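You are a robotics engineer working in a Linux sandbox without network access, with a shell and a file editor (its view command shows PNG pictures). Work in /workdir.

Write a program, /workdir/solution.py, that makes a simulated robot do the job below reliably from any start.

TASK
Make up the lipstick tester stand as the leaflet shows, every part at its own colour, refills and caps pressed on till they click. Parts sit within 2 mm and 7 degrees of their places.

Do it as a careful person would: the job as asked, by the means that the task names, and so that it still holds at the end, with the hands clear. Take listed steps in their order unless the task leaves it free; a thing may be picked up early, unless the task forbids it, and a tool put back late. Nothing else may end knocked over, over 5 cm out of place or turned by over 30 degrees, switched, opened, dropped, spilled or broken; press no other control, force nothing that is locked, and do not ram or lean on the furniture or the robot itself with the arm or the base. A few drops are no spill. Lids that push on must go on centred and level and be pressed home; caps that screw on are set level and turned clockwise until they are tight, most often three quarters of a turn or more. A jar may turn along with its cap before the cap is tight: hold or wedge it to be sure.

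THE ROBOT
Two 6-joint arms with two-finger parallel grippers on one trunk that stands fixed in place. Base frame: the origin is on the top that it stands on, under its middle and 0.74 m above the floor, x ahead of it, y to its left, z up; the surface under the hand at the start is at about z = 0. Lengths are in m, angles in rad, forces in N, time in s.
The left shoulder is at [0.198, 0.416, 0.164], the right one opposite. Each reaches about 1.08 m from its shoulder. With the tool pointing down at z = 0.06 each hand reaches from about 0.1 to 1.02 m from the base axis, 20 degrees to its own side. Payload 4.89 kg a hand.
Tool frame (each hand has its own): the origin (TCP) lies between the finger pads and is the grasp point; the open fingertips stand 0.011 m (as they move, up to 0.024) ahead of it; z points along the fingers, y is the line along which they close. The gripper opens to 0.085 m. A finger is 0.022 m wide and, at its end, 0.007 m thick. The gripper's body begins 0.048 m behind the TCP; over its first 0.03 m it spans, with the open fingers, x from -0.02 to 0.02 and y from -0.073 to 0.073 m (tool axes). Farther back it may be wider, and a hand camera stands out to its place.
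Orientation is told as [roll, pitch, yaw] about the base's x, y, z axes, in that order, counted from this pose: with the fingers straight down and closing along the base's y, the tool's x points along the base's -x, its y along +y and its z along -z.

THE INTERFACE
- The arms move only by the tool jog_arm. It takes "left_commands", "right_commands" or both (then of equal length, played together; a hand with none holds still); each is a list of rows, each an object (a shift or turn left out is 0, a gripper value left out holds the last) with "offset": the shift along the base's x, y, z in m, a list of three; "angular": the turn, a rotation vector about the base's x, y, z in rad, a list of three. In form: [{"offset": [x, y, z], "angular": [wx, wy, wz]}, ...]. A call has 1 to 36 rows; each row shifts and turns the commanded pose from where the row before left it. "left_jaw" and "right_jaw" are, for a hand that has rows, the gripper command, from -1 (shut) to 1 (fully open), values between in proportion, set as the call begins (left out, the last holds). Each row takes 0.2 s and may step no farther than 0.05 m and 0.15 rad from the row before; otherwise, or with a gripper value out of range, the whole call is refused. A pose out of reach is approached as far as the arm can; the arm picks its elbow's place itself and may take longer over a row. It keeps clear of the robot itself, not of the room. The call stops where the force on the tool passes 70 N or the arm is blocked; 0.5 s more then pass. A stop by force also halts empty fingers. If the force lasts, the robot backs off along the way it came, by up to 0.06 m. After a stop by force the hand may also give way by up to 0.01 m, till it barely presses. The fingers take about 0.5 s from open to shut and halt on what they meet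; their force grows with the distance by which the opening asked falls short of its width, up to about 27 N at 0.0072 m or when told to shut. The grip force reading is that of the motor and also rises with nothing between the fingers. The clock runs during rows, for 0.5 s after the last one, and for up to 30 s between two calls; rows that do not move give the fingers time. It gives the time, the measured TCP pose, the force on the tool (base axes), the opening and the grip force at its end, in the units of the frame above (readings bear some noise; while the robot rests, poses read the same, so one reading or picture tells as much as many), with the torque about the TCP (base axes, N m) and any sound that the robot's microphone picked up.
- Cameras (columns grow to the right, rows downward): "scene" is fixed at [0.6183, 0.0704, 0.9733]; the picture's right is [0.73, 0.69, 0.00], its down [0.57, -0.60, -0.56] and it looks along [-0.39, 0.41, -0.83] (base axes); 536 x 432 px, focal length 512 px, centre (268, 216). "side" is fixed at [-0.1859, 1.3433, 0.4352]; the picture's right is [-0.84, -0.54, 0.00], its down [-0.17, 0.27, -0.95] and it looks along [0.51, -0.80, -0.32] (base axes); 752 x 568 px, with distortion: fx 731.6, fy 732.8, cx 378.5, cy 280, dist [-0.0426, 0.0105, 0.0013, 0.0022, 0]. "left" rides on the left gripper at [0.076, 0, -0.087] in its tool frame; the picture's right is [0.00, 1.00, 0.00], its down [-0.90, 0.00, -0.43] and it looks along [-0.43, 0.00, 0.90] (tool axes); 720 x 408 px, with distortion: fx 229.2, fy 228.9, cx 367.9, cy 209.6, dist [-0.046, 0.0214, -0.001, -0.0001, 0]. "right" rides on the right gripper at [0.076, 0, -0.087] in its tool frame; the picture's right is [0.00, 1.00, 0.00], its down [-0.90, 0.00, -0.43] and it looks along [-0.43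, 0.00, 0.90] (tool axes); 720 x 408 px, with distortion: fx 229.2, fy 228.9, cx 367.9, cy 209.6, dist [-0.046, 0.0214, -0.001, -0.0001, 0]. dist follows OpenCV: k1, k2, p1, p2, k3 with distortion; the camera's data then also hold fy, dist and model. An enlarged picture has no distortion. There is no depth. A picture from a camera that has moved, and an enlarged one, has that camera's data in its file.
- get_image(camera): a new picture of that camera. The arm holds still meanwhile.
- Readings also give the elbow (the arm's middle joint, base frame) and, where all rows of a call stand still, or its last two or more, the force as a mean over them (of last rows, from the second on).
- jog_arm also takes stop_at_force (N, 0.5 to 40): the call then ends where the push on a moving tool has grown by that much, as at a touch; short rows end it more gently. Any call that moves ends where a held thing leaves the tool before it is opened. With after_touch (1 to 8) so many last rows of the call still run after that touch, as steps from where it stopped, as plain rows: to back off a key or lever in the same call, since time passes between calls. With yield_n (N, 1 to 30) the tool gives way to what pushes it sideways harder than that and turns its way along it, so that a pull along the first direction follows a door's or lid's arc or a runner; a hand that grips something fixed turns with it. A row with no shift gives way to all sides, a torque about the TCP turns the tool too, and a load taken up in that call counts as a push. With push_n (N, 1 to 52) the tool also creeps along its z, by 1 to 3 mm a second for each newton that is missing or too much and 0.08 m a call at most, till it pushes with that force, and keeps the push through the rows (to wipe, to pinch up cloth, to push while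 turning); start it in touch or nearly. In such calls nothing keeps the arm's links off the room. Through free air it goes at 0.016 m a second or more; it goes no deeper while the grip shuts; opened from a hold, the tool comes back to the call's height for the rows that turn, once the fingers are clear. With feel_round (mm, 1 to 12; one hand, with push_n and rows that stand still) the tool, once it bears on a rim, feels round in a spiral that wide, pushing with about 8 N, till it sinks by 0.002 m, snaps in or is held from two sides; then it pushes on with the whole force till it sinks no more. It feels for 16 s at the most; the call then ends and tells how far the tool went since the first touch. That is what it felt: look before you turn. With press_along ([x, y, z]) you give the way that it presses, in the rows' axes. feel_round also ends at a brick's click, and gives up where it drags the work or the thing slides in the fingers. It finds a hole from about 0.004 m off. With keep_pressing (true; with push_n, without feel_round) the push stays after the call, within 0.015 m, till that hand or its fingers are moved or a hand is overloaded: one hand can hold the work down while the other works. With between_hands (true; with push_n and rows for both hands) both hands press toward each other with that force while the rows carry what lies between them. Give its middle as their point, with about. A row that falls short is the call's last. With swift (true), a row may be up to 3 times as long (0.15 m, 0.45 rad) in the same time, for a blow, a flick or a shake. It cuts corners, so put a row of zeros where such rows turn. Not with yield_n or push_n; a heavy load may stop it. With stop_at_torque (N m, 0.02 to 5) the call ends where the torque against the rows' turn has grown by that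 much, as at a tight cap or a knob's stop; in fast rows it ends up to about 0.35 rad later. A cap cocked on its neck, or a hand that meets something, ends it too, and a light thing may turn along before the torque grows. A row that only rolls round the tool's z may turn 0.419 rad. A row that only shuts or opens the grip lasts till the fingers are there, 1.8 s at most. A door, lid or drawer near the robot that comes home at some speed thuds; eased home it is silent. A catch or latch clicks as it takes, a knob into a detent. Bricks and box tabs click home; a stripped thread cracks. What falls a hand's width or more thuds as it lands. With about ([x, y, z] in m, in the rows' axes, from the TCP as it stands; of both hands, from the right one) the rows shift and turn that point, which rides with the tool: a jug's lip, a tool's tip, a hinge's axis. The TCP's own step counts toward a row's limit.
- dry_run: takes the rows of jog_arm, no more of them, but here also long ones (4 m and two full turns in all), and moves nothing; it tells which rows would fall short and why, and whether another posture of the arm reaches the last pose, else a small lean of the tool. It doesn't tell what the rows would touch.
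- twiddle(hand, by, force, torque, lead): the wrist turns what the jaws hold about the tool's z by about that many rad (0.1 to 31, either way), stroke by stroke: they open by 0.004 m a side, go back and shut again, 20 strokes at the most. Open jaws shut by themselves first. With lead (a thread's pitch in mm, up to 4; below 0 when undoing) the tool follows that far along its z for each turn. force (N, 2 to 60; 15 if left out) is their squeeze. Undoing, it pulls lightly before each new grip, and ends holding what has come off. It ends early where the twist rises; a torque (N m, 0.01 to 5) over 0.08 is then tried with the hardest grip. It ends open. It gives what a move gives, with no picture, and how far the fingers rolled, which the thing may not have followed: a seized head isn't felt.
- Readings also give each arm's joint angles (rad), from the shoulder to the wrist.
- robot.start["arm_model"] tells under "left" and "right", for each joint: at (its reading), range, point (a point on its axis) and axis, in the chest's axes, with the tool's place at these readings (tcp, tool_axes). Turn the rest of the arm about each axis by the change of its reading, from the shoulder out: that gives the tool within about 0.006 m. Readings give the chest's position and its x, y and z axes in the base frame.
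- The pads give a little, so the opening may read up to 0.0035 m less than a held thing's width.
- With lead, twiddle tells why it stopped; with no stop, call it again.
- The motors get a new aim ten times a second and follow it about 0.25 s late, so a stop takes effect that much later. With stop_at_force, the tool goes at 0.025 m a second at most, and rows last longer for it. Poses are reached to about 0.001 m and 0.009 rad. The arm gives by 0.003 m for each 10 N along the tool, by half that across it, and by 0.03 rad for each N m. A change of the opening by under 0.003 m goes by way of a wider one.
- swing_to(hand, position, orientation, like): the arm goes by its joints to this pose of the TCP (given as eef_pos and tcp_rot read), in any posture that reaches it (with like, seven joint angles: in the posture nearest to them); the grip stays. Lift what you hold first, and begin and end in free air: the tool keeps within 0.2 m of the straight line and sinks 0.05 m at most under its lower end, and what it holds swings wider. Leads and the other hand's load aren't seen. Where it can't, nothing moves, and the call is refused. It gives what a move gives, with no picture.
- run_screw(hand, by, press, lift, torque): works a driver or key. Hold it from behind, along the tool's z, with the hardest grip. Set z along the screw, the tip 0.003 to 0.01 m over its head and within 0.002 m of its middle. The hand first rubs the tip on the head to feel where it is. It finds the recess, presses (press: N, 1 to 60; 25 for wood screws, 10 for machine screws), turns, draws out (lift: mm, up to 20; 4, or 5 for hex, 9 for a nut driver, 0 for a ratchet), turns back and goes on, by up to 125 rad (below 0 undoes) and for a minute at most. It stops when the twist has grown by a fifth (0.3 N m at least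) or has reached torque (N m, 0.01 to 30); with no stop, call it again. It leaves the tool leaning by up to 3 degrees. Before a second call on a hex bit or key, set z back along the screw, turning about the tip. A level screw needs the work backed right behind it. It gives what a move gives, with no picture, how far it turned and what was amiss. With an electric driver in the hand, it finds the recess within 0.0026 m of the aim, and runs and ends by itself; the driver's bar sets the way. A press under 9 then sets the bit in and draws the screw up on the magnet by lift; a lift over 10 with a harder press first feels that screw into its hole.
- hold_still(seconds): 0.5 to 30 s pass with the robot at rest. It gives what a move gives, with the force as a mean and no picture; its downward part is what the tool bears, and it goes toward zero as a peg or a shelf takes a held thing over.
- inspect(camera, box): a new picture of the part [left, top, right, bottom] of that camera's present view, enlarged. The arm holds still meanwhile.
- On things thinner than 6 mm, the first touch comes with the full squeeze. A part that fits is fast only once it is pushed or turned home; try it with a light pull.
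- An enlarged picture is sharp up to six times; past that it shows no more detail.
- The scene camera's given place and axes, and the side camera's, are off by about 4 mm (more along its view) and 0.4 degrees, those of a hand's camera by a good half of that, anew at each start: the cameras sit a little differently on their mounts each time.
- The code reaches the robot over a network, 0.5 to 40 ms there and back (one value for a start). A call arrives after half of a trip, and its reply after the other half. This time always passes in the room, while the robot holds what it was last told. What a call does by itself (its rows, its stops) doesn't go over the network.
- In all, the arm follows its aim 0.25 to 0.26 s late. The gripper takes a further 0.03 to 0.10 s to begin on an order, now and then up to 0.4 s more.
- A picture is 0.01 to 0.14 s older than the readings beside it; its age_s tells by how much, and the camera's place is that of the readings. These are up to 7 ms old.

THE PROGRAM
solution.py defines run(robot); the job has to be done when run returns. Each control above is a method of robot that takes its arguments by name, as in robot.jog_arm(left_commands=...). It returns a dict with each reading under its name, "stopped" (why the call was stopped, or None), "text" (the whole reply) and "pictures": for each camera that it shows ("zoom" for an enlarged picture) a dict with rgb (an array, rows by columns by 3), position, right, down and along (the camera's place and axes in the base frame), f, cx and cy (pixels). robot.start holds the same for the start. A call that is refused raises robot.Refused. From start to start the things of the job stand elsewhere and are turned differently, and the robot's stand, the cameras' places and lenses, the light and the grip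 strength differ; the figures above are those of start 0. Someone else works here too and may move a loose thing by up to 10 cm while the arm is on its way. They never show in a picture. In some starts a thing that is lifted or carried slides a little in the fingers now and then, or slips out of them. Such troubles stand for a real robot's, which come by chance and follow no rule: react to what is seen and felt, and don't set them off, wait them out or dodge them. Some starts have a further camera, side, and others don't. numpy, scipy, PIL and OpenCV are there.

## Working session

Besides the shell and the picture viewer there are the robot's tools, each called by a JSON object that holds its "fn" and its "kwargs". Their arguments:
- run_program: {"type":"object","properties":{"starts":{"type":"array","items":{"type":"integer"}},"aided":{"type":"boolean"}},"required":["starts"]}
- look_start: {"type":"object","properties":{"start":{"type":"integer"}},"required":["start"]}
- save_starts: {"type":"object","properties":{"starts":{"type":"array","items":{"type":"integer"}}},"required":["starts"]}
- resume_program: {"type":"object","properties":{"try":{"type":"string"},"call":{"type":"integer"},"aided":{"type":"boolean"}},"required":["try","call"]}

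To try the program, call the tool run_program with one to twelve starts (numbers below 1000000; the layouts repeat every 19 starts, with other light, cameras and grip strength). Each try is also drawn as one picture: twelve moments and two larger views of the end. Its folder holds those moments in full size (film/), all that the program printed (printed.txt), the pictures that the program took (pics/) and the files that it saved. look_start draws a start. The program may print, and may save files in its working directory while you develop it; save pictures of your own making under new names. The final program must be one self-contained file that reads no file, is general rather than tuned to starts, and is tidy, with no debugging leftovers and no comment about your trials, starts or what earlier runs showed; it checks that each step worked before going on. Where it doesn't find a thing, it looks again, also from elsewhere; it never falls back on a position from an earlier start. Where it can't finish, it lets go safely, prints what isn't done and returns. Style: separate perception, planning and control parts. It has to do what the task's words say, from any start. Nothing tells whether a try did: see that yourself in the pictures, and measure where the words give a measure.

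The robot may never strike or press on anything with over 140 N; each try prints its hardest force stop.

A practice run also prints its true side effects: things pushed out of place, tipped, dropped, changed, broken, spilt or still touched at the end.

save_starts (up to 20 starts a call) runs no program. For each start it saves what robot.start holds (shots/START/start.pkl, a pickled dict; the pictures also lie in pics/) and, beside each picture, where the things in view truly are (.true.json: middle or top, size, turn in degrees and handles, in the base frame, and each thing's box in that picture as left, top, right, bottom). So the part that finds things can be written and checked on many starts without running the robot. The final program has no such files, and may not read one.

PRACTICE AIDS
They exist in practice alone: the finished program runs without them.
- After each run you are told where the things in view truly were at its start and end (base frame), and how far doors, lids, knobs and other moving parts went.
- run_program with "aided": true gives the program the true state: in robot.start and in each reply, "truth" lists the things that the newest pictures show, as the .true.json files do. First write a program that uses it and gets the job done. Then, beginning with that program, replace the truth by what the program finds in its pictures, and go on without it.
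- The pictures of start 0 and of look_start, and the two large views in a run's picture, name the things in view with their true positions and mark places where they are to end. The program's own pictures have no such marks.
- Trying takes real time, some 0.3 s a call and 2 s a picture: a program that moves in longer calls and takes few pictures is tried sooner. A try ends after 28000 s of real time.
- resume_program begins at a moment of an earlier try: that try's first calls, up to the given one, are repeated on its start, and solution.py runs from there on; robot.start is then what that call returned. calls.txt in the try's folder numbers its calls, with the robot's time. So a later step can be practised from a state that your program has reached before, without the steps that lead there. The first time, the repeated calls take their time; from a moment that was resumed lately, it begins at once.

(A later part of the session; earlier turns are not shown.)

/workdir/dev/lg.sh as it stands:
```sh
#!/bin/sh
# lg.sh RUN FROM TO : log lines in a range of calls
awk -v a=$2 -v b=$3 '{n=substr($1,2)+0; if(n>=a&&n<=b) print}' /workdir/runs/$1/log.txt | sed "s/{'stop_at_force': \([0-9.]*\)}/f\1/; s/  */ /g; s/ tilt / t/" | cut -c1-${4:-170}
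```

{"fn": "run_program", "kwargs": {"starts": [0,1,6,7,12], "aided": true}}

```text
start 0: the program ran to its end; ended at 543 s after 325 calls; force stops 0; side effects: none; picture: runs/013_start0/film.png
truly, at the start (base frame, m): black tester stand middle [0.293, 0.58, 0.013], turned -105.0 degrees; red lipstick case middle [0.135, 0.521, 0.018], turned 45.0 degrees; orange lipstick case middle [0.313, 0.858, 0.018], turned 140.0 degrees; pink lipstick case middle [0.297, 0.797, 0.018], turned -73.0 degrees; purple lipstick case middle [0.44, 0.567, 0.018], turned -23.0 degrees; cream header sign middle [0.434, 0.323, 0.055], turned -88.0 degrees; red lipstick refill middle [0.107, 0.288, 0.031], turned -58.0 degrees; red-topped cap middle [0.427, 0.835, 0.024], turned 105.0 degrees; orange lipstick refill middle [0.051, 0.268, 0.009], turned -17.0 degrees; orange-topped cap middle [0.47, 0.665, 0.024], turned 40.0 degrees; pink lipstick refill middle [0.368, 0.187, 0.031], turned 2.0 degrees; pink-topped cap middle [0.371, 0.779, 0.024], turned 117.0 degrees; purple lipstick refill middle [0.368, 0.258, 0.031], turned -164.0 degrees; purple-topped cap middle [0.306, 0.736, 0.024], turned 80.0 degrees; spray pump middle [0.355, 0.08, 0.057], turned -90.0 degrees; leaflet middle [0.639, -0.025, 0.133], turned -90.0 degrees
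truly, at the end (base frame, m): black tester stand middle [0.293, 0.58, 0.013], turned -105.0 degrees; red lipstick case middle [0.299, 0.65, 0.03], turned 75.0 degrees; orange lipstick case middle [0.287, 0.606, 0.03], turned -105.0 degrees; pink lipstick case middle [0.276, 0.562, 0.03], turned -105.0 degrees; purple lipstick case middle [0.264, 0.517, 0.03], turned -105.0 degrees; cream header sign middle [0.328, 0.571, 0.062], turned -105.0 degrees; red lipstick refill middle [0.299, 0.65, 0.059], turned 92.0 degrees; red-topped cap middle [0.299, 0.65, 0.074], turned -105.0 degrees; orange lipstick refill middle [0.287, 0.606, 0.059], turned -101.0 degrees; orange-topped cap middle [0.287, 0.606, 0.074], turned -19.0 degrees; pink lipstick refill middle [0.276, 0.562, 0.059], turned 31.0 degrees; pink-topped cap middle [0.276, 0.562, 0.074], turned 118.0 degrees; purple lipstick refill middle [0.264, 0.517, 0.059], turned -75.0 degrees; purple-topped cap middle [0.264, 0.517, 0.074], turned -69.0 degrees; leaflet middle [0.62, 0.546, 0.133], turned -93.0 degrees; slotted sign holder middle [0.434, 0.323, 0.009], turned -88.0 degrees
#54 81s feel_round 
The tester stand is made up.
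#325 543s end cpu 30 rss 228

start 1: the program ran to its end; ended at 771 s after 432 calls; force stops 0; side effects: led lamp was pushed out of place; picture: runs/013_start1/film.png
truly, at the start (base frame, m): black tester stand middle [0.169, 0.206, 0.013], turned 155.0 degrees; red lipstick case middle [0.326, 0.302, 0.018], turned 3.0 degrees; orange lipstick case middle [0.158, 0.388, 0.018], turned 45.0 degrees; pink lipstick case middle [0.454, 0.155, 0.018], turned -40.0 degrees; purple lipstick case middle [0.226, 0.005, 0.018], turned 1.0 degrees; cream header sign middle [0.445, -0.237, 0.055], turned -100.0 degrees; red lipstick refill middle [0.062, -0.119, 0.031], turned 87.0 degrees; red-topped cap middle [0.331, 0.441, 0.024], turned 120.0 degrees; orange lipstick refill middle [0.281, 0.002, 0.031], turned 100.0 degrees; orange-topped cap middle [0.319, 0.195, 0.024], turned 169.0 degrees; pink lipstick refill middle [0.248, -0.246, 0.039], turned -86.0 degrees; pink-topped cap middle [0.465, 0.268, 0.024], turned 12.0 degrees; purple lipstick refill middle [0.141, -0.014, 0.031], turned -162.0 degrees; purple-topped cap middle [0.369, 0.188, 0.024], turned -29.0 degrees; leaflet middle [0.639, -0.475, 0.133], turned -90.0 degrees; slotted sign holder middle [0.445, -0.237, 0.009], turned -100.0 degrees
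truly, at the end (base frame, m): black tester stand middle [0.167, 0.206, 0.013], turned 155.0 degrees; red lipstick case middle [0.235, 0.188, 0.03], turned -25.0 degrees; orange lipstick case middle [0.193, 0.207, 0.03], turned 65.0 degrees; pink lipstick case middle [0.152, 0.227, 0.03], turned 65.0 degrees; purple lipstick case middle [0.11, 0.246, 0.03], turned -115.0 degrees; cream header sign middle [0.152, 0.174, 0.062], turned -25.0 degrees; red lipstick refill middle [0.235, 0.188, 0.059], turned 65.0 degrees; red-topped cap middle [0.235, 0.188, 0.074], turned 20.0 degrees; orange lipstick refill middle [0.193, 0.207, 0.059], turned -95.0 degrees; orange-topped cap middle [0.193, 0.207, 0.074], turned -66.0 degrees; pink lipstick refill middle [0.152, 0.227, 0.059], turned -156.0 degrees; pink-topped cap middle [0.152, 0.227, 0.074], turned -149.0 degrees; purple lipstick refill middle [0.11, 0.246, 0.059], turned 112.0 degrees; purple-topped cap middle [0.11, 0.246, 0.074], turned 63.0 degrees; refill holder middle [0.223, -0.224, 0.014], turned -86.0 degrees; leaflet middle [0.623, 0.072, 0.133], turned -90.0 degrees
#51 85s feel_round 
#97 158s feel_round 
#279 465s TROUBLE the part is not in the fingers
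The tester stand is made up.
#432 771s end cpu 46 rss 225

start 6: the program ran to its end; ended at 555 s after 336 calls; force stops 0; side effects: none; picture: runs/013_start6/film.png
truly, at the start (base frame, m): black tester stand middle [0.217, 0.594, 0.013], turned -94.0 degrees; red lipstick case middle [0.388, 0.581, 0.018], turned 91.0 degrees; orange lipstick case middle [0.349, 0.692, 0.018], turned -62.0 degrees; pink lipstick case middle [0.225, 0.817, 0.018], turned -70.0 degrees; purple lipstick case middle [0.242, 0.926, 0.018], turned -109.0 degrees; cream header sign middle [0.378, 0.282, 0.055], turned -85.0 degrees; red lipstick refill middle [0.129, 0.208, 0.031], turned -122.0 degrees; red-topped cap middle [0.361, 0.932, 0.024], turned 88.0 degrees; orange lipstick refill middle [0.192, 0.346, 0.01], turned -163.0 degrees; orange-topped cap middle [0.401, 0.835, 0.024], turned 89.0 degrees; pink lipstick refill middle [0.32, 0.263, 0.031], turned -3.0 degrees; pink-topped cap middle [0.293, 0.752, 0.024], turned 88.0 degrees; purple lipstick refill middle [0.295, 0.379, 0.039], turned -87.0 degrees; purple-topped cap middle [0.444, 0.665, 0.024], turned 49.0 degrees; spray pump middle [0.355, 0.13, 0.057], turned -90.0 degrees; leaflet middle [0.639, 0.025, 0.133], turned -90.0 degrees
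truly, at the end (base frame, m): black tester stand middle [0.218, 0.594, 0.013], turned -94.0 degrees; red lipstick case middle [0.211, 0.664, 0.03], turned 85.0 degrees; orange lipstick case middle [0.208, 0.618, 0.03], turned -4.0 degrees; pink lipstick case middle [0.204, 0.572, 0.03], turned -4.0 degrees; purple lipstick case middle [0.201, 0.527, 0.03], turned -94.0 degrees; cream header sign middle [0.254, 0.592, 0.062], turned -94.0 degrees; red lipstick refill middle [0.211, 0.664, 0.059], turned -6.0 degrees; red-topped cap middle [0.211, 0.664, 0.074], turned 173.0 degrees; orange lipstick refill middle [0.208, 0.618, 0.059], turned -53.0 degrees; orange-topped cap middle [0.208, 0.618, 0.074], turned 144.0 degrees; pink lipstick refill middle [0.204, 0.572, 0.059], turned -143.0 degrees; pink-topped cap middle [0.204, 0.572, 0.074], turned 144.0 degrees; purple lipstick refill middle [0.201, 0.527, 0.059], turned -76.0 degrees; purple-topped cap middle [0.201, 0.527, 0.074], turned -76.0 degrees; refill holder middle [0.272, 0.355, 0.014], turned -87.0 degrees; slotted sign holder middle [0.378, 0.282, 0.009], turned -85.0 degrees
#98 145s feel_round 
The tester stand is made up.
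#336 555s end cpu 30 rss 228

start 7: the program ran to its end; ended at 1486 s after 831 calls; force stops 0; side effects: none; picture: runs/013_start7/film.png
truly, at the start (base frame, m): black tester stand middle [0.289, 0.63, 0.013], turned 1.0 degrees; red lipstick case middle [0.355, 0.888, 0.018], turned -10.0 degrees; orange lipstick case middle [0.48, 0.561, 0.018], turned -136.0 degrees; pink lipstick case middle [0.295, 0.806, 0.018], turned 34.0 degrees; purple lipstick case middle [0.228, 0.772, 0.018], turned -51.0 degrees; cream header sign middle [0.414, 0.37, 0.055], turned -111.0 degrees; red lipstick refill middle [0.14, 0.3, 0.031], turned -109.0 degrees; red-topped cap middle [0.478, 0.918, 0.024], turned 40.0 degrees; orange lipstick refill middle [0.193, 0.454, 0.031], turned -76.0 degrees; orange-topped cap middle [0.461, 0.755, 0.024], turned -98.0 degrees; pink lipstick refill middle [0.338, 0.385, 0.031], turned 76.0 degrees; pink-topped cap middle [0.34, 0.789, 0.024], turned -12.0 degrees; purple lipstick refill middle [0.29, 0.395, 0.031], turned -150.0 degrees; purple-topped cap middle [0.408, 0.816, 0.024], turned 13.0 degrees; spray pump middle [0.355, 0.13, 0.057], turned -90.0 degrees; pump holder middle [0.355, 0.13, 0.041], turned -90.0 degrees
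truly, at the end (base frame, m): black tester stand middle [0.289, 0.63, 0.013], turned 1.0 degrees; red lipstick case middle [0.221, 0.616, 0.03], turned 91.0 degrees; orange lipstick case middle [0.265, 0.617, 0.03], turned 1.0 degrees; pink lipstick case middle [0.312, 0.618, 0.03], turned -88.0 degrees; purple lipstick case middle [0.357, 0.62, 0.03], turned 92.0 degrees; cream header sign middle [0.414, 0.37, 0.055], turned -111.0 degrees; red lipstick refill middle [0.221, 0.616, 0.059], turned -24.0 degrees; red-topped cap middle [0.465, 0.887, 0.011], turned -27.0 degrees; orange lipstick refill middle [0.265, 0.617, 0.059], turned -59.0 degrees; orange-topped cap middle [0.265, 0.617, 0.074], turned -96.0 degrees; pink lipstick refill middle [0.312, 0.618, 0.059], turned 78.0 degrees; pink-topped cap middle [0.312, 0.618, 0.074], turned -12.0 degrees; purple lipstick refill middle [0.357, 0.62, 0.059], turned 137.0 degrees; purple-topped cap middle [0.357, 0.62, 0.074], turned -101.0 degrees; leaflet middle [0.629, 0.624, 0.133], turned -92.0 degrees; slotted sign holder middle [0.414, 0.37, 0.009], turned -111.0 degrees
#47 70s TROUBLE the part is not in the fingers
#93 156s feel_round 
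#147 251s TROUBLE the part is not in the fingers
#199 340s TROUBLE the part is not in the fingers
#352 596s TROUBLE the part is not in the fingers
#400 686s TROUBLE a part is not to be seen
Not done: red cap, sign
#831 1486s end cpu 88 rss 282

start 12: the program ran to its end; ended at 742 s after 402 calls; force stops 0; side effects: none; picture: runs/013_start12/film.png
truly, at the start (base frame, m): black tester stand middle [0.269, 0.546, 0.013], turned -108.0 degrees; red lipstick case middle [0.171, 0.704, 0.018], turned -12.0 degrees; orange lipstick case middle [0.397, 0.802, 0.018], turned -30.0 degrees; pink lipstick case middle [0.304, 0.871, 0.018], turned -71.0 degrees; purple lipstick case middle [0.106, 0.638, 0.018], turned -9.0 degrees; cream header sign middle [0.383, 0.293, 0.055], turned -80.0 degrees; red lipstick refill middle [0.09, 0.266, 0.031], turned -101.0 degrees; red-topped cap middle [0.418, 0.921, 0.024], turned 105.0 degrees; orange lipstick refill middle [0.134, 0.317, 0.031], turned -135.0 degrees; orange-topped cap middle [0.273, 0.825, 0.024], turned -6.0 degrees; pink lipstick refill middle [0.177, 0.221, 0.031], turned -90.0 degrees; pink-topped cap middle [0.387, 0.855, 0.024], turned -129.0 degrees; purple lipstick refill middle [0.335, 0.345, 0.018], turned -13.0 degrees; purple-topped cap middle [0.366, 0.722, 0.024], turned -10.0 degrees; spray pump middle [0.355, 0.13, 0.057], turned -90.0 degrees; pump holder middle [0.355, 0.13, 0.041], turned -90.0 degrees
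truly, at the end (base frame, m): black tester stand middle [0.269, 0.546, 0.013], turned -108.0 degrees; red lipstick case middle [0.279, 0.615, 0.03], turned -18.0 degrees; orange lipstick case middle [0.265, 0.572, 0.03], turned -18.0 degrees; pink lipstick case middle [0.251, 0.528, 0.03], turned -18.0 degrees; purple lipstick case middle [0.237, 0.484, 0.03], turned -108.0 degrees; cream header sign middle [0.303, 0.535, 0.062], turned -108.0 degrees; red lipstick refill middle [0.279, 0.615, 0.059], turned 46.0 degrees; red-topped cap middle [0.279, 0.615, 0.074], turned 177.0 degrees; orange lipstick refill middle [0.265, 0.572, 0.059], turned -48.0 degrees; orange-topped cap middle [0.265, 0.572, 0.074], turned 126.0 degrees; pink lipstick refill middle [0.251, 0.528, 0.059], turned -63.0 degrees; pink-topped cap middle [0.251, 0.528, 0.074], turned -146.0 degrees; purple lipstick refill middle [0.237, 0.484, 0.059], turned 111.0 degrees; purple-topped cap middle [0.237, 0.484, 0.074], turned 107.0 degrees; refill holder middle [0.252, 0.322, 0.014], turned -85.0 degrees; slotted sign holder middle [0.384, 0.293, 0.009], turned -80.0 degrees
#120 189s TROUBLE the part is not where it was
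#136 230s TROUBLE the part is not seen in the fingers
#149 271s TROUBLE the part is not where it was
#224 408s TROUBLE the part is not seen in the fingers
The tester stand is made up.
#402 742s end cpu 50 rss 228
```

```bash
cd /workdir/dev; sh lg.sh 013_start7 37 100 150; echo; sh lg.sh 013_start7 138 148 150;  sh lg.sh 013_start7 192 200 150; sh lg.sh 013_start7 344 402 190
```

```text
#37 52s see_stand stand s0.99 d(0.5 -0.3 0.0) a(0.0 0.0 0.0) err (-0.6 0.2 0.0) t0/0
#37 52s see_stand stand s0.93 d(0.7 -1.2 0.0) a(0.0 0.0 -0.1) err (-0.4 -0.7 0.0) t0/0
#37 52s see_stand stand s0.90 d(1.1 -0.6 0.0) a(0.0 0.0 0.0) err (0.1 -0.1 0.0) t0/0
#37 52s first_survey cam (-3.2 -0.8 -2.3) (-4.8 -3.3 -1.6)
#37 52s bring_home [('case', 'red')]
#37 52s transfer c0.7 lean 10 doubt 0.0 direct True
#40 57s see_loose red case s0.67 d(0.6 -1.7 0.0) a(0.0 0.0 -1.7) err (0.3 -0.5 0.0) t0/0
#42 61s jog f4 (358.1 886.1 51.2) F (0.9 -0.6 -0.3) w39.9 
#43 62s jog f4 (357.9 887.3 44.4) F (0.1 -0.5 -0.3) w39.9 
#45 63s see_gripped red case s0.80 d(0.3 -0.1 -0.2) a(0.0 0.0 0.0) err (0.6 -0.3 -0.2) t0/0
#46 65s line_up 
#47 70s jog {} (217.7 619.4 172.3) F (0.1 0.7 0.1) w0.1 thud STOP 22 the held thing left the tool 
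#47 70s TROUBLE the part is not in the fingers
#47 70s bring_home [('case', 'red')]
#47 70s search [('case', 'red')]
#55 86s locate_stand stand s0.97 d(0.0 0.1 0.0) a(0.0 0.0 0.1) err (-0.6 -0.0 0.0) t0/0
#55 86s find_parts orange case 0.91 err (-0.4 -0.1 0.0) t0/0; orange refill 0.79 err (-0.1 -0.8 0.5) tilt 0/0; purple refill 0.79 err (0.1 -0.9 0.5) t
#55 86s transfer c19.4 lean 92 doubt 1.0 direct False
#58 96s see_loose red case s0.61 d(-0.7 -0.8 0.0) a(0.0 0.0 -0.3) err (-0.1 -0.9 0.0) t90/90
#60 100s jog f4 (219.8 726.4 34.2) F (-0.2 -0.4 -0.6) w40.0 
#61 101s jog f4 (219.0 727.9 26.2) F (-0.1 0.4 -0.1) w40.0 
#63 102s see_gripped red case s0.87 d(0.1 -0.2 0.0) a(0.0 0.0 0.0) err (-0.4 -0.6 0.0) t90/90
#64 104s set_down 
#67 113s see_held red case s0.95 d(0.1 -0.0 0.1) a(0.2 -0.0 0.0) err (0.2 0.7 -0.5) t90/90
#68 115s jog f3 (132.0 739.2 33.9) F (0.2 -0.1 0.1) w22.3 
#69 117s jog f2 (133.5 739.5 26.2) F (0.8 0.1 0.0) w22.3 STOP 9 touch 
#72 121s bring_home [('case', 'red')]
#72 121s transfer c3.6 lean 60 doubt 0.3 direct True
#75 126s see_loose red case s0.96 d(0.5 0.4 0.0) a(-0.0 0.0 0.1) err (0.5 1.4 0.0) t90/90
#77 129s jog f4 (141.5 769.2 36.1) F (-0.1 1.2 -0.8) w40.6 
#78 131s jog f4 (140.3 763.6 29.5) F (0.7 -0.7 0.1) w40.6 
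#80 132s see_gripped red case s0.94 d(-0.7 -1.3 -0.1) a(0.0 0.0 0.0) err (-0.3 0.8 -0.1) t90/90
#81 133s line_up 
#83 140s see_held red case s0.97 d(-0.2 0.1 -0.1) a(0.2 0.0 -0.0) err (0.1 -0.5 0.5) t0/0
#83 140s see_stand same
#83 140s find_stand_again 
#85 144s locate_stand stand s0.97 d(0.8 -0.1 0.0) a(0.0 0.0 -0.1) err (0.2 -0.2 0.0) t0/0
#86 144s see_stand stand s0.99 d(-0.3 0.3 0.0) a(0.0 0.0 0.0) err (-0.1 0.1 0.0) t0/0
#88 147s see_held red case s0.97 d(0.0 -0.0 -0.0) a(-0.0 -0.0 0.0) err (0.4 -0.7 0.5) t1/0
#88 147s see_stand same
#90 152s jog f4 (219.9 635.1 74.4) F (0.4 -0.7 0.0) w22.0 
#91 152s see_held red case s0.94 d(-0.1 -0.5 -0.8) a(1.3 0.0 0.0) err (0.3 -0.9 0.1) t1/0
#91 152s see_stand stand s0.95 d(0.2 -0.6 0.0) a(0.0 0.0 -0.0) err (0.1 -0.5 0.0) t0/0
#92 153s press_home 
#93 156s jog f5 (220.4 635.8 63.6) F (0.3 0.1 0.8) w22.0 STOP 8 touch 
#93 156s feel_round 
#94 159s jog {'push_n': 8, 'feel_round': 5, 'press_along': [0, 0, -1]} (220.0 635.6 51.4) F (-0.2 -0.3 -0.1) w22.0 STOP 3 it sank and bears again, or 
#95 160s jog f5 (220.0 635.6 51.4) F (-0.3 -0.9 0.3) w22.0 STOP 2 touch 
#95 160s release 
#99 164s see_stand stand s0.94 d(-0.3 0.5 0.0) a(0.0 0.0 0.0) err (-0.2 -0.0 0.0) t0/0
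#99 164s see_seated 1 red case s0.68 d(0.3 -0.5 -1.9) a(0.0 0.0 0.0) err (0.4 -0.2 -1.9) t0/0
#99 164s bring_home [('case', 'orange')]
#99 164s transfer c11.4 lean 30 doubt 3.0 direct False

#139 236s jog f4 (293.1 806.2 49.3) F (0.5 0.0 0.0) w40.5 
#140 237s jog f4 (294.5 807.2 41.9) F (1.3 0.1 0.2) w40.5 
#142 238s see_gripped pink case s0.91 d(0.3 -0.1 -0.2) a(0.0 0.0 0.0) err (0.0 0.8 -0.2) t0/0
#143 239s line_up 
#145 245s see_held pink case s0.82 d(-0.1 0.1 0.0) a(-0.0 0.3 0.0) err (0.5 0.2 -0.1) t0/0
#145 245s see_stand stand s0.98 d(0.1 -0.1 0.0) a(0.0 0.0 -0.2) err (-0.5 -0.3 0.0) t0/0
#147 251s jog f4 (312.7 618.4 75.5) F (0.4 0.8 0.7) w0.0 STOP 17 the held thing left the tool 
#147 251s TROUBLE the part is not in the fingers
#147 251s bring_home [('case', 'pink')]
#147 251s search [('case', 'pink')]
#192 329s see_loose red refill s0.69 d(-0.1 -0.2 0.0) a(0.0 0.0 0.0) err (-0.7 0.2 0.5) t0/0
#194 332s jog f4 (144.4 290.4 57.4) F (0.1 -1.1 0.4) w34.2 
#195 334s jog f4 (144.0 292.6 50.7) F (0.0 0.3 0.1) w34.2 
#197 335s see_gripped red refill s0.78 d(0.0 -0.2 0.0) a(0.0 0.0 0.0) err (0.3 -0.0 0.5) t0/0
#198 336s line_up 
#199 340s jog {} (254.9 390.5 184.2) F (0.2 0.1 0.3) w0.1 thud STOP 16 the held thing left the tool 
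#199 340s TROUBLE the part is not in the fingers
#199 340s bring_home [('refill', 'red')]
#199 340s search [('refill', 'red')]
#345 586s see_loose red cap s0.86 d(-1.2 -1.5 0.0) a(0.0 0.0 0.0) err (-0.6 -0.3 0.0) t0/0
#347 590s jog f4 (477.2 917.7 51.9) F (0.2 -0.1 -0.1) w38.7 
#348 591s jog f4 (477.4 917.4 41.0) F (-0.7 0.4 0.0) w38.7 
#350 592s see_gripped red cap s0.96 d(0.5 -0.0 0.1) a(0.0 0.0 0.0) err (-0.1 0.4 0.1) t0/0
#351 594s line_up 
#352 596s jog {} (477.3 916.5 171.8) F (-0.2 0.0 0.2) w0.0 STOP 8 the held thing left the tool 
#352 596s TROUBLE the part is not in the fingers
#352 596s bring_home [('cap', 'red')]
#352 596s search [('cap', 'red')]
#360 615s locate_stand None
#360 615s find_parts purple cap 0.64 err (0.4 -0.9 0.0) t0/0; pink cap 0.62 err (-0.9 -0.8 0.0) tilt 0/0; orange cap 0.60 err (-0.6 -0.8 0.0) tilt 0/0; red cap 0.34 err (0.2 0.0 -0.5) tilt 9
#394 665s locate_stand stand s0.89 d(-0.1 -0.1 -0.0) a(0.0 0.0 0.1) err (-0.8 -0.6 0.0) t0/0
#394 665s find_parts pink cap 0.67 err (-0.3 -0.5 0.0) t0/0; purple cap 0.61 err (0.9 -0.2 0.0) tilt 0/0; orange cap 0.60 err (-0.4 -0.5 0.0) tilt 0/0
#394 665s stand_views 
#400 686s see_stand stand s0.98 d(0.3 0.2 0.0) a(0.0 0.0 0.0) err (-0.4 -0.4 0.0) t0/0
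#400 686s see_stand stand s0.96 d(0.0 0.4 0.0) a(0.0 0.0 0.3) err (-0.7 -0.2 0.0) t0/0
#400 686s see_stand same
#400 686s see_seated 3 None
#400 686s TROUBLE a part is not to be seen
#400 686s bring_home [('cap', 'red')]
#400 686s search [('cap', 'red')]
```

```bash
cd /workdir && ls && wc -l src/* && cat build.sh && ls dev && ls runs 2>/dev/null | tail -20
```

```text
build.sh
col1.py
col2.py
col3.py
col4.py
dev
e1.py
e2.py
exp_head.py
geo1.py
geo2.py
hm.py
hm2.py
kin0.py
kin_core.py
mont.py
obs.pkl
pics
runs
shots
solution.py
src
start0
t1.py
v
   276 src/a_base.py
    97 src/b_things.py
   336 src/c_see.py
   259 src/d_fine.py
   218 src/e_map.py
   305 src/f_plan.py
   111 src/g_hand.py
   369 src/h_job.py
  1971 total
cd /workdir; cat src/*.py > dev/core.py
if [ "$1" = rec ]; then cat dev/core.py dev/rec.py $2 > solution.py; fi
if [ "$1" = final ]; then cp dev/core.py solution.py; fi
a.txt
b.txt
c1.py
c2.py
c3.py
c4.py
col.pkl
core.py
e1.py
e10.py
e2.py
e3.py
e4.py
e5.py
e6.py
e7.py
e8.py
e9.py
ed.py
f1.py
f2.py
f3.py
h0.py
h1.py
h2.py
h3.py
held.pkl
lg.sh
lib.py
m1.py
m2.py
m3.py
mkscenes.py
o1.txt
o2.txt
p1.py
pl1.py
pl2.py
rec.py
rl.py
s1.py
s2.py
s3.py
scenes.pkl
sh.py
sl.py
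survey_run.py
t0.py
t_kin.py
tr.py
v1.py
011_start11
011_start2
011_start9
012_start0
012_start1
012_start10
012_start11
012_start12
012_start3
012_start4
012_start5
012_start6
012_start7
012_start8
012_start9
013_start0
013_start1
013_start12
013_start6
013_start7
```

```bash
cd /workdir && cat src/a_base.py src/b_things.py
```

```text
"""Makes up the lipstick tester stand: four cases, four refills, four caps and the header sign.

The file has four parts: the model of the robot and the job, perception, planning and control.
"""
import contextlib
import functools
import itertools
from collections import Counter
from dataclasses import dataclass, field, replace

import cv2
import numpy as np
from scipy import ndimage
from scipy.optimize import linear_sum_assignment
from scipy.spatial.transform import Rotation

# ======================================================================================
# Model: geometry, the robot and the things of the job
# ======================================================================================

X, Y, Z = np.eye(3)
DOWN = np.diag([-1.0, 1.0, -1.0])


def turn(vector):
    """Rotation matrix of a rotation vector."""
    return Rotation.from_rotvec(vector).as_matrix()


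def rotvec(matrix):
    return Rotation.from_matrix(matrix).as_rotvec()


def norm(v):
    return np.linalg.norm(v, axis=-1)


def unit(v):
    return v / np.maximum(norm(v), 1e-12)[..., None]


def dot(a, b):
    return (a * b).sum(-1)


def wrap(angle, period=2 * np.pi):
    return (angle + period / 2) % period - period / 2


def heading(angle):
    """Level unit vector that points at this angle."""
    return np.stack([np.cos(angle), np.sin(angle), np.zeros_like(angle)], -1)


def bearing(v):
    return np.arctan2(v[..., 1], v[..., 0])


def frame(position=(0, 0, 0), rotation=np.eye(3)):
    """Poses are 4 x 4 matrices; most functions also take stacks of them."""
    position, rotation = np.asarray(position, float), np.asarray(rotation, float)
    pose = np.zeros(np.broadcast_shapes(position.shape[:-1], rotation.shape[:-2]) + (4, 4))
    pose[..., :3, :3], pose[..., :3, 3], pose[..., 3, 3] = rotation, position, 1
    return pose


def origin(pose):
    return pose[..., :3, 3]


def axes(pose):
    return pose[..., :3, :3]


def shifted(pose, offset):
    return frame(origin(pose) + offset, axes(pose))


def carry(pose, points):
    """Points (n x 3) given in the frame of a pose, in the base frame."""
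    return points @ np.swapaxes(axes(pose), -1, -2) + origin(pose)[..., None, :]


def between(a, b, count):
    """Poses on the straight way from a (left out) to b."""
    steps = np.arange(1, count + 1)[:, None] / count
    return frame(origin(a) + steps * (origin(b) - origin(a)), turn(steps * rotvec(axes(b) @ axes(a).T)) @ axes(a))


def segment_distance(points, a, b):
    along = np.clip(dot(points - a, b - a) / dot(b - a, b - a), 0, 1)
    return norm(points - a - along[..., None] * (b - a))


def pointing_down(position, yaw):
    """Tool pose with the fingers straight down and the camera looking toward this heading."""
    return frame(position, turn(np.multiply.outer(yaw, Z)) @ DOWN)


def square(half_x, half_y, x=0.0, y=0.0):
    return np.array([(x + a * half_x, y + b * half_y, 0) for a, b in ((1, 1), (-1, 1), (-1, -1), (1, -1))])


def circle(radius, corners=32):
    return radius * heading(np.arange(corners) * 2 * np.pi / corners)


class Prism:
    """A convex ring drawn up along z, with the paint of its side and of its ends."""

    def __init__(self, ring, low, high, side=None, ends=None):
        self.ring, self.low, self.high, self.side, self.ends = ring, low, high, side, ends
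        self.points = np.concatenate([ring + low * Z, ring + high * Z])
        self.outward = unit(np.cross(np.roll(ring, -1, 0) - ring, Z))
        self.normals, self.bounds = np.r_[self.outward, [-Z, Z]], np.r_[dot(self.outward, ring), -low, high]

    def skin(self, spacing):
        """Points spread over the surface."""
        rim = np.concatenate([np.linspace(a, b, int(norm(b - a) / spacing) + 1, endpoint=False)
                              for a, b in zip(self.ring, np.roll(self.ring, -1, 0))])
        levels = np.linspace(self.low, self.high, int((self.high - self.low) / spacing) + 2)
        return np.concatenate([rim + z * Z for z in levels] + [(rim[::2] + self.ring.mean(0)) / 2 + self.high * Z])

    def hides(self, eye, points, margin):
        """Whether the solid, grown by a margin, stands between the eye and each point."""
        start, end = self.normals @ eye - self.bounds - margin, points @ self.normals.T - self.bounds - margin
        share = start / np.where(start == end, 1e-12, start - end)
        enter = np.where(start > 0, np.where(end < 0, share, 2), 0).max(1)
        leave = np.where(end > 0, np.where(start < 0, share, -1), 1).min(1)
        return enter < leave

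    def edges(self, eye):
        """The edges that face the eye: start, end, a direction into the painted face (or 0) and its paint."""
        ring, ahead = self.ring, np.roll(self.ring, -1, 0)
        facing = (dot(eye - ring, self.outward) > 0) & bool(self.side)
        found = []
        for level, up in ((self.high, 1), (self.low, -1)):
            end_seen = bool(self.ends) and up * (eye[2] - level) > 0
            for k in np.flatnonzero(facing | end_seen):
                inward = 0 * Z if facing[k] and end_seen else -up * Z if facing[k] else -self.outward[k]
                found.append((ring[k] + level * Z, ahead[k] + level * Z, inward))
        for k in np.flatnonzero(facing != np.roll(facing, 1)):
            found.append((ring[k] + self.low * Z, ring[k] + self.high * Z, unit(ring.mean(0) - ring[k])))
        return np.array(found).reshape(-1, 3, 3)


class Plate(Prism):
    """A ring in x and z drawn out along y; it only serves to give edges."""

    def edges(self, eye):
        return super().edges(eye[[0, 2, 1]])[..., [0, 2, 1]]


FULL_OPENING = 0.085
PAD_HALF_WIDTH = 0.011
CAMERA_EYE = np.array([0.076, 0, -0.087])


def tip_reach(opening):
    """How far the fingertips stand ahead of the TCP."""
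    return np.sqrt(0.0571 ** 2 - (opening / 2 - 0.0049) ** 2) - 0.0329 + 0.0094 * opening


def hand_solids(opening):
    """The camera, the gripper's body and its fingers in the tool frame."""
    tip, half = tip_reach(opening), opening / 2
    solids = [Prism(square(0.016, 0.014, 0.082), -0.118, -0.083), Prism(circle(0.040, 12), -0.16, -0.078),
              Prism(square(0.015, 0.069), -0.092, -0.078), Prism(square(0.0105, 0.02, -0.0455), -0.12, -0.085),
              Prism(square(0.02, 0.02), -0.078, -0.06)]
    for side in (-1, 1):
        for width, inner, outer, back, front in ((0.011, half, half + 0.008, tip - 0.010, tip),
                                                 (0.011, half, half + 0.015, tip - 0.036, tip - 0.010),
                                                 (0.018, half + 0.004, half + 0.030, tip - 0.052, tip - 0.036),
                                                 (0.020, 0.004, min(0.073, half + 0.05), -0.078, tip - 0.060)):
            solids.append(Prism(square(width, (outer - inner) / 2, 0, side * (outer + inner) / 2), back, front))
    return solids


class Arm:
    """Kinematics of one arm, and how far its hand keeps from the robot's own body."""

    JOINTS = [0, 1, 3, 4, 5, 6]

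    def __init__(self, name, start):
        model, chest = start["arm_model"][name], np.array(start["chest position"])
        points = np.array(model["point"])[self.JOINTS] + chest
        spins = np.array(model["axis"])[self.JOINTS]
        self.limits = np.array(model["range"])[self.JOINTS]
        self.sense, self.base = np.sign(spins[0, 2]), points[0]
        side = self.sense * spins[1]
        self.shoulder_out, self.elbow_out, self.wrist_out = (points[[1, 2, 4]] - points[0]) @ side
        self.upper, self.fore = (norm(v - (v @ side) * side) for v in np.diff(points[1:4], axis=0))
        to_tool = np.array(model["tcp"]) + chest - points[4]
        self.wrist, self.tool = abs(to_tool @ spins[4]), to_tool @ np.array(model["tool_axes"])[2]

    def joints(self, pose):
        """Inverse kinematics with the elbow up; NaN where the pose is out of reach."""
        ahead = pose[..., :3, 2]
        flange = origin(pose) - self.tool * ahead - self.base
        with np.errstate(invalid="ignore"):
            swing = bearing(flange) - self.sense * np.arcsin(self.wrist_out / norm(flange[..., :2]))
            out, across = heading(swing), heading(swing + np.pi / 2)
            link = unit(np.cross(ahead, across))
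            wrist = flange - self.wrist * link
            far, high = dot(wrist, out), wrist[..., 2]
            elbow = np.arccos((far ** 2 + high ** 2 - self.upper ** 2 - self.fore ** 2) / (2 * self.upper * self.fore))
        lift = np.arctan2(far, high) - np.arctan2(self.fore * np.sin(elbow), self.upper + self.fore * np.cos(elbow))
        pitch = wrap(lift + elbow - np.arctan2(-link[..., 2], dot(link, out)) - 1.8) + 1.8
        lean = wrap(np.pi / 2 - np.arctan2(self.sense * dot(ahead, across), dot(ahead, np.cross(across, link))))
        back = -pose[..., :3, 0]
        roll = -self.sense * np.arctan2(dot(back, np.cross(link, ahead)), dot(back, link))
        return np.stack([self.sense * wrap(swing), lift, elbow, pitch, lean, roll], -1)

    def links(self, q):
        """Forward kinematics: the tool's pose and the corner points of the arm."""
        swing = self.sense * q[..., 0]
        out, across = heading(swing), heading(swing + np.pi / 2)
        side = self.sense * across
        lift, bend, pitch, lean, roll = (a[..., None] for a in (
            q[..., 1], q[..., 1] + q[..., 2], q[..., 1] + q[..., 2] - q[..., 3], q[..., 4] - np.pi / 2, -self.sense * q[..., 5]))
        upper = self.upper * (np.cos(lift) * Z + np.sin(lift) * out)
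        elbow = self.base + self.elbow_out * side + upper
        wrist1 = elbow + self.fore * (np.cos(bend) * Z + np.sin(bend) * out)
        wrist2 = wrist1 + (self.wrist_out - self.elbow_out) * side
        link = np.cos(pitch) * out - np.sin(pitch) * Z
        ahead = np.cos(lean) * np.cross(across, link) - np.sin(lean) * side
        first = -np.cos(roll) * link - np.sin(roll) * np.cross(link, ahead)
        flange = wrist2 + self.wrist * link
        pose = frame(flange + self.tool * ahead, np.stack([first, np.cross(ahead, first), ahead], -1))
        return dict(pose=pose, side=side, shoulder=self.base + self.shoulder_out * side, upper=upper,
                    elbow=elbow, wrist1=wrist1, wrist2=wrist2, flange=flange)

    def capsules(self, q):
        """The arm as capsules (end, end, radius), from its foot to the hand's body."""
        k = self.links(q)
        base, shoulder, side = self.base + 0 * k["side"], k["shoulder"], k["side"]
        foot = base * (1, 1, 0)
        return [(foot - 0.01 * Z, foot + 0.044 * Z, 0.092),
                (foot + 0.063 * Z, base + 0.02 * Z, 0.0863),
                (shoulder - 0.1 * side, shoulder + 0.02 * side, 0.0687),
                (shoulder, shoulder + 0.4 * k["upper"], 0.089),
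                (shoulder, shoulder + k["upper"], 0.07),
                (shoulder + k["upper"], k["elbow"], 0.07),
                (k["elbow"], k["wrist1"], 0.055),
                (k["wrist1"] - 0.02 * side, k["wrist2"], 0.055),
                (k["wrist2"], k["flange"], 0.055),
                (k["flange"], origin(k["pose"]) - 0.03 * k["pose"][..., :3, 2], 0.08)]

    def shoulder_gap(self, q, points):
        """Least gap from the shoulder and the upper arm to some points."""
        capsules = self.capsules(q)
        return np.min([segment_distance(points, a[..., None, :], b[..., None, :]).min(-1, initial=1) - r
                       for a, b, r in (capsules[2], capsules[4])], 0)

    def clearance(self, q, opening, others=()):
        """Least gap from the hand and wrist to the arm's root and to other capsules; -1 beyond the joints' range."""
        k = self.links(q)
        tip, half = tip_reach(opening), opening / 2
        balls = [(0.0788, 0, -0.1052, 0.0201)] + [(0, 0, z, 0.0551) for z in (-0.1, -0.14, -0.18, -0.22)]
        for s in (-1, 1):
            balls += [(0, s * (half - 0.0028), tip + 0.0035, 0.0024), (0, s * (half + 0.0024), tip - 0.0161, 0.0135),
                      (0, s * (half + 0.0134), tip - 0.0579, 0.0221), (0, s * 0.0398, -0.0797, 0.0289)]
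        balls = np.array(balls)
        link = unit(k["flange"] - k["wrist2"])
        wrist = [k["wrist2"] + d * link for d in (-0.02, 0.02, 0.06, 0.1)] + [k["wrist1"] + d * k["side"] for d in (-0.02, 0.03, 0.08)]
        centres = np.concatenate([carry(k["pose"], balls[:, :3]), np.stack(wrist, -2)], -2)
        radii = np.r_[balls[:, 3], [0.0337] * 4, [0.0527] * 3]
        gaps = [(segment_distance(centres, a[..., None, :], b[..., None, :]) - radii).min(-1) - r
                for a, b, r in self.capsules(q)[:4] + list(others)]
        forearm = np.stack([k["elbow"] + d * (k["wrist1"] - k["elbow"]) for d in np.linspace(0, 1, 7)], -2)
        gaps += [segment_distance(forearm, a, b).min(-1) - r - 0.05 for a, b, r in others]
        within = ((q > self.limits[:, 0] + 0.04) & (q < self.limits[:, 1] - 0.04)).all(-1) & (q[..., 2] > 0.3)
        return np.where(within, np.min(gaps, 0), -1.0)


TRUNK = [(0.0 * Z, 0.2 * Z - 0.03 * X, 0.07), (0.2 * Z - 0.045 * X, 0.8 * Z - 0.225 * X, 0.055)]


COLOURS = ("red", "orange", "pink", "purple")
STEPS = [[(kind, colour) for colour in COLOURS] for kind in ("case", "refill", "cap")] + [[("sign", "")]]
PITCH, SWATCH_Y, WELL_Y, SLOT_Y = 0.046, -0.038, -0.012, 0.036
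STAND_TOP, WELL_FLOOR = 0.026, 0.012
HEIGHT = {"stand": STAND_TOP, "case": 0.036, "refill": 0.063, "cap": 0.048, "sign": 0.100, "holder": 0.018, "rack": 0.028, "display": 0.1}
SEAT = {"case": WELL_FLOOR, "refill": 0.028, "cap": 0.050, "sign": WELL_FLOOR}
MOUTH = {"case": STAND_TOP, "refill": 0.048, "cap": 0.092, "sign": STAND_TOP}
WIDTH = {"case": 0.022, "refill": 0.016, "cap": 0.021, "sign": 0.004}
SIGN_FOOT, RACK_FLOOR = 0.005, 0.008
FLAT_REFILL = np.radians(97)


def slot_x(index):
    return (index - 1.5) * PITCH


# The things as convex solids, from the foot up. A thing's frame lies in the middle of its foot.
SHAPES = {
    "case": [Prism(square(0.011, 0.011), 0, 0.036, "colour", "colour")],
    "refill": [Prism(circle(0.0075), 0, 0.020, "gold", "gold"), Prism(circle(0.0105), 0.020, 0.022, "gold", "gold"),
               Prism(circle(0.008), 0.022, 0.041, "gold", "gold"), Prism(circle(0.0061), 0.041, 0.059, "colour")],
    "cap": [Prism(circle(0.0105), 0, 0.044, "clear"), Prism(circle(0.0097), 0.044, 0.048, "colour")],
    "sign": [Prism(square(0.070, 0.002), 0, 0.100, "pale", "pale")],
    "holder": [Prism(square(0.078, 0.022), 0, 0.018, "brown", "brown")],
    "rack": [Prism(square(0.048, 0.048), 0, 0.028, "pale", "pale")],
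    "stand": [Prism(square(0.100, 0.050), 0, STAND_TOP, "clear", "clear")],
    "display": [Prism(square(0.100, 0.050), 0, 0.1)],
}

SIGN_RING = np.concatenate([[(-0.07, 0, 0), (0.07, 0, 0)], circle(0.01, 24)[:7] + (0.06, 0.09, 0), circle(0.01, 24)[6:13] + (-0.06, 0.09, 0)])

# The solids and painted faces whose edges show sharply in a close picture.
OUTLINES = {
    "case": [Prism(square(0.011, 0.011), 0.0004, 0.0348, "colour", "colour")],
    "refill": [Prism(circle(0.0076), 0.0015, 0.020, "gold", "gold"), *SHAPES["refill"][1:3], Prism(circle(0.0061), 0.0425, 0.059, "colour")],
    "cap": [Prism(circle(0.0106), -0.0003, 0.0406, "clear"), Prism(circle(0.0107), 0.0406, 0.0455, "colour"),
            Prism(circle(0.0091), 0.048, 0.048, None, "colour")],
    "sign": [Plate(SIGN_RING, -0.002, 0.002, "plain", "plain")],
    "rack": SHAPES["rack"],
    "stand": [Prism(square(0.012, 0.007, slot_x(k), SWATCH_Y), STAND_TOP, STAND_TOP, None, "any") for k in range(4)]
             + [Prism(square(0.100, 0.050), STAND_TOP, STAND_TOP, None, "clear")],
}


@dataclass(eq=False)
class Thing:
    kind: str
    colour: str
    pose: np.ndarray
    score: float = 0.0

    @property
    def name(self):
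        return f"{self.colour} {self.kind}".strip()

    @property
    def key(self):
        return self.kind, self.colour

    @property
    def middle(self):
        return origin(self.pose) + self.pose[:3, 2] * HEIGHT[self.kind] / 2

    @property
    def tilt(self):
        return np.arccos(np.clip(self.pose[2, 2], -1, 1))

    @property
    def corners(self):
        return carry(self.pose, np.concatenate([solid.points for solid in SHAPES[self.kind]]))

    @property
    def ends(self):
        return origin(self.pose), 2 * self.middle - origin(self.pose)

    def skin(self, spacing):
        return carry(self.pose, np.concatenate([solid.skin(spacing) for solid in SHAPES[self.kind]]))

    def contains(self, point, margin):
        inside = carry(np.linalg.inv(self.pose), point[None])[0]
        return any((solid.normals @ inside - solid.bounds).max() < margin for solid in SHAPES[self.kind])

    def hides(self, eye, points, margin):
        inside = carry(np.linalg.inv(self.pose), np.r_[eye[None], points])
        return np.any([solid.hides(inside[0], inside[1:], margin) for solid in SHAPES[self.kind]], 0)


def standing(position, yaw=0.0):
    return frame(position, turn(np.multiply.outer(yaw, Z)))


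def along(foot, axis):
    """Pose of a thing with its axis this way and its y level."""
    across = unit(np.cross(Z, axis)) if abs(axis[2]) < 0.9999 else Y
    return frame(foot, np.stack([np.cross(across, axis), across, axis], -1))
```

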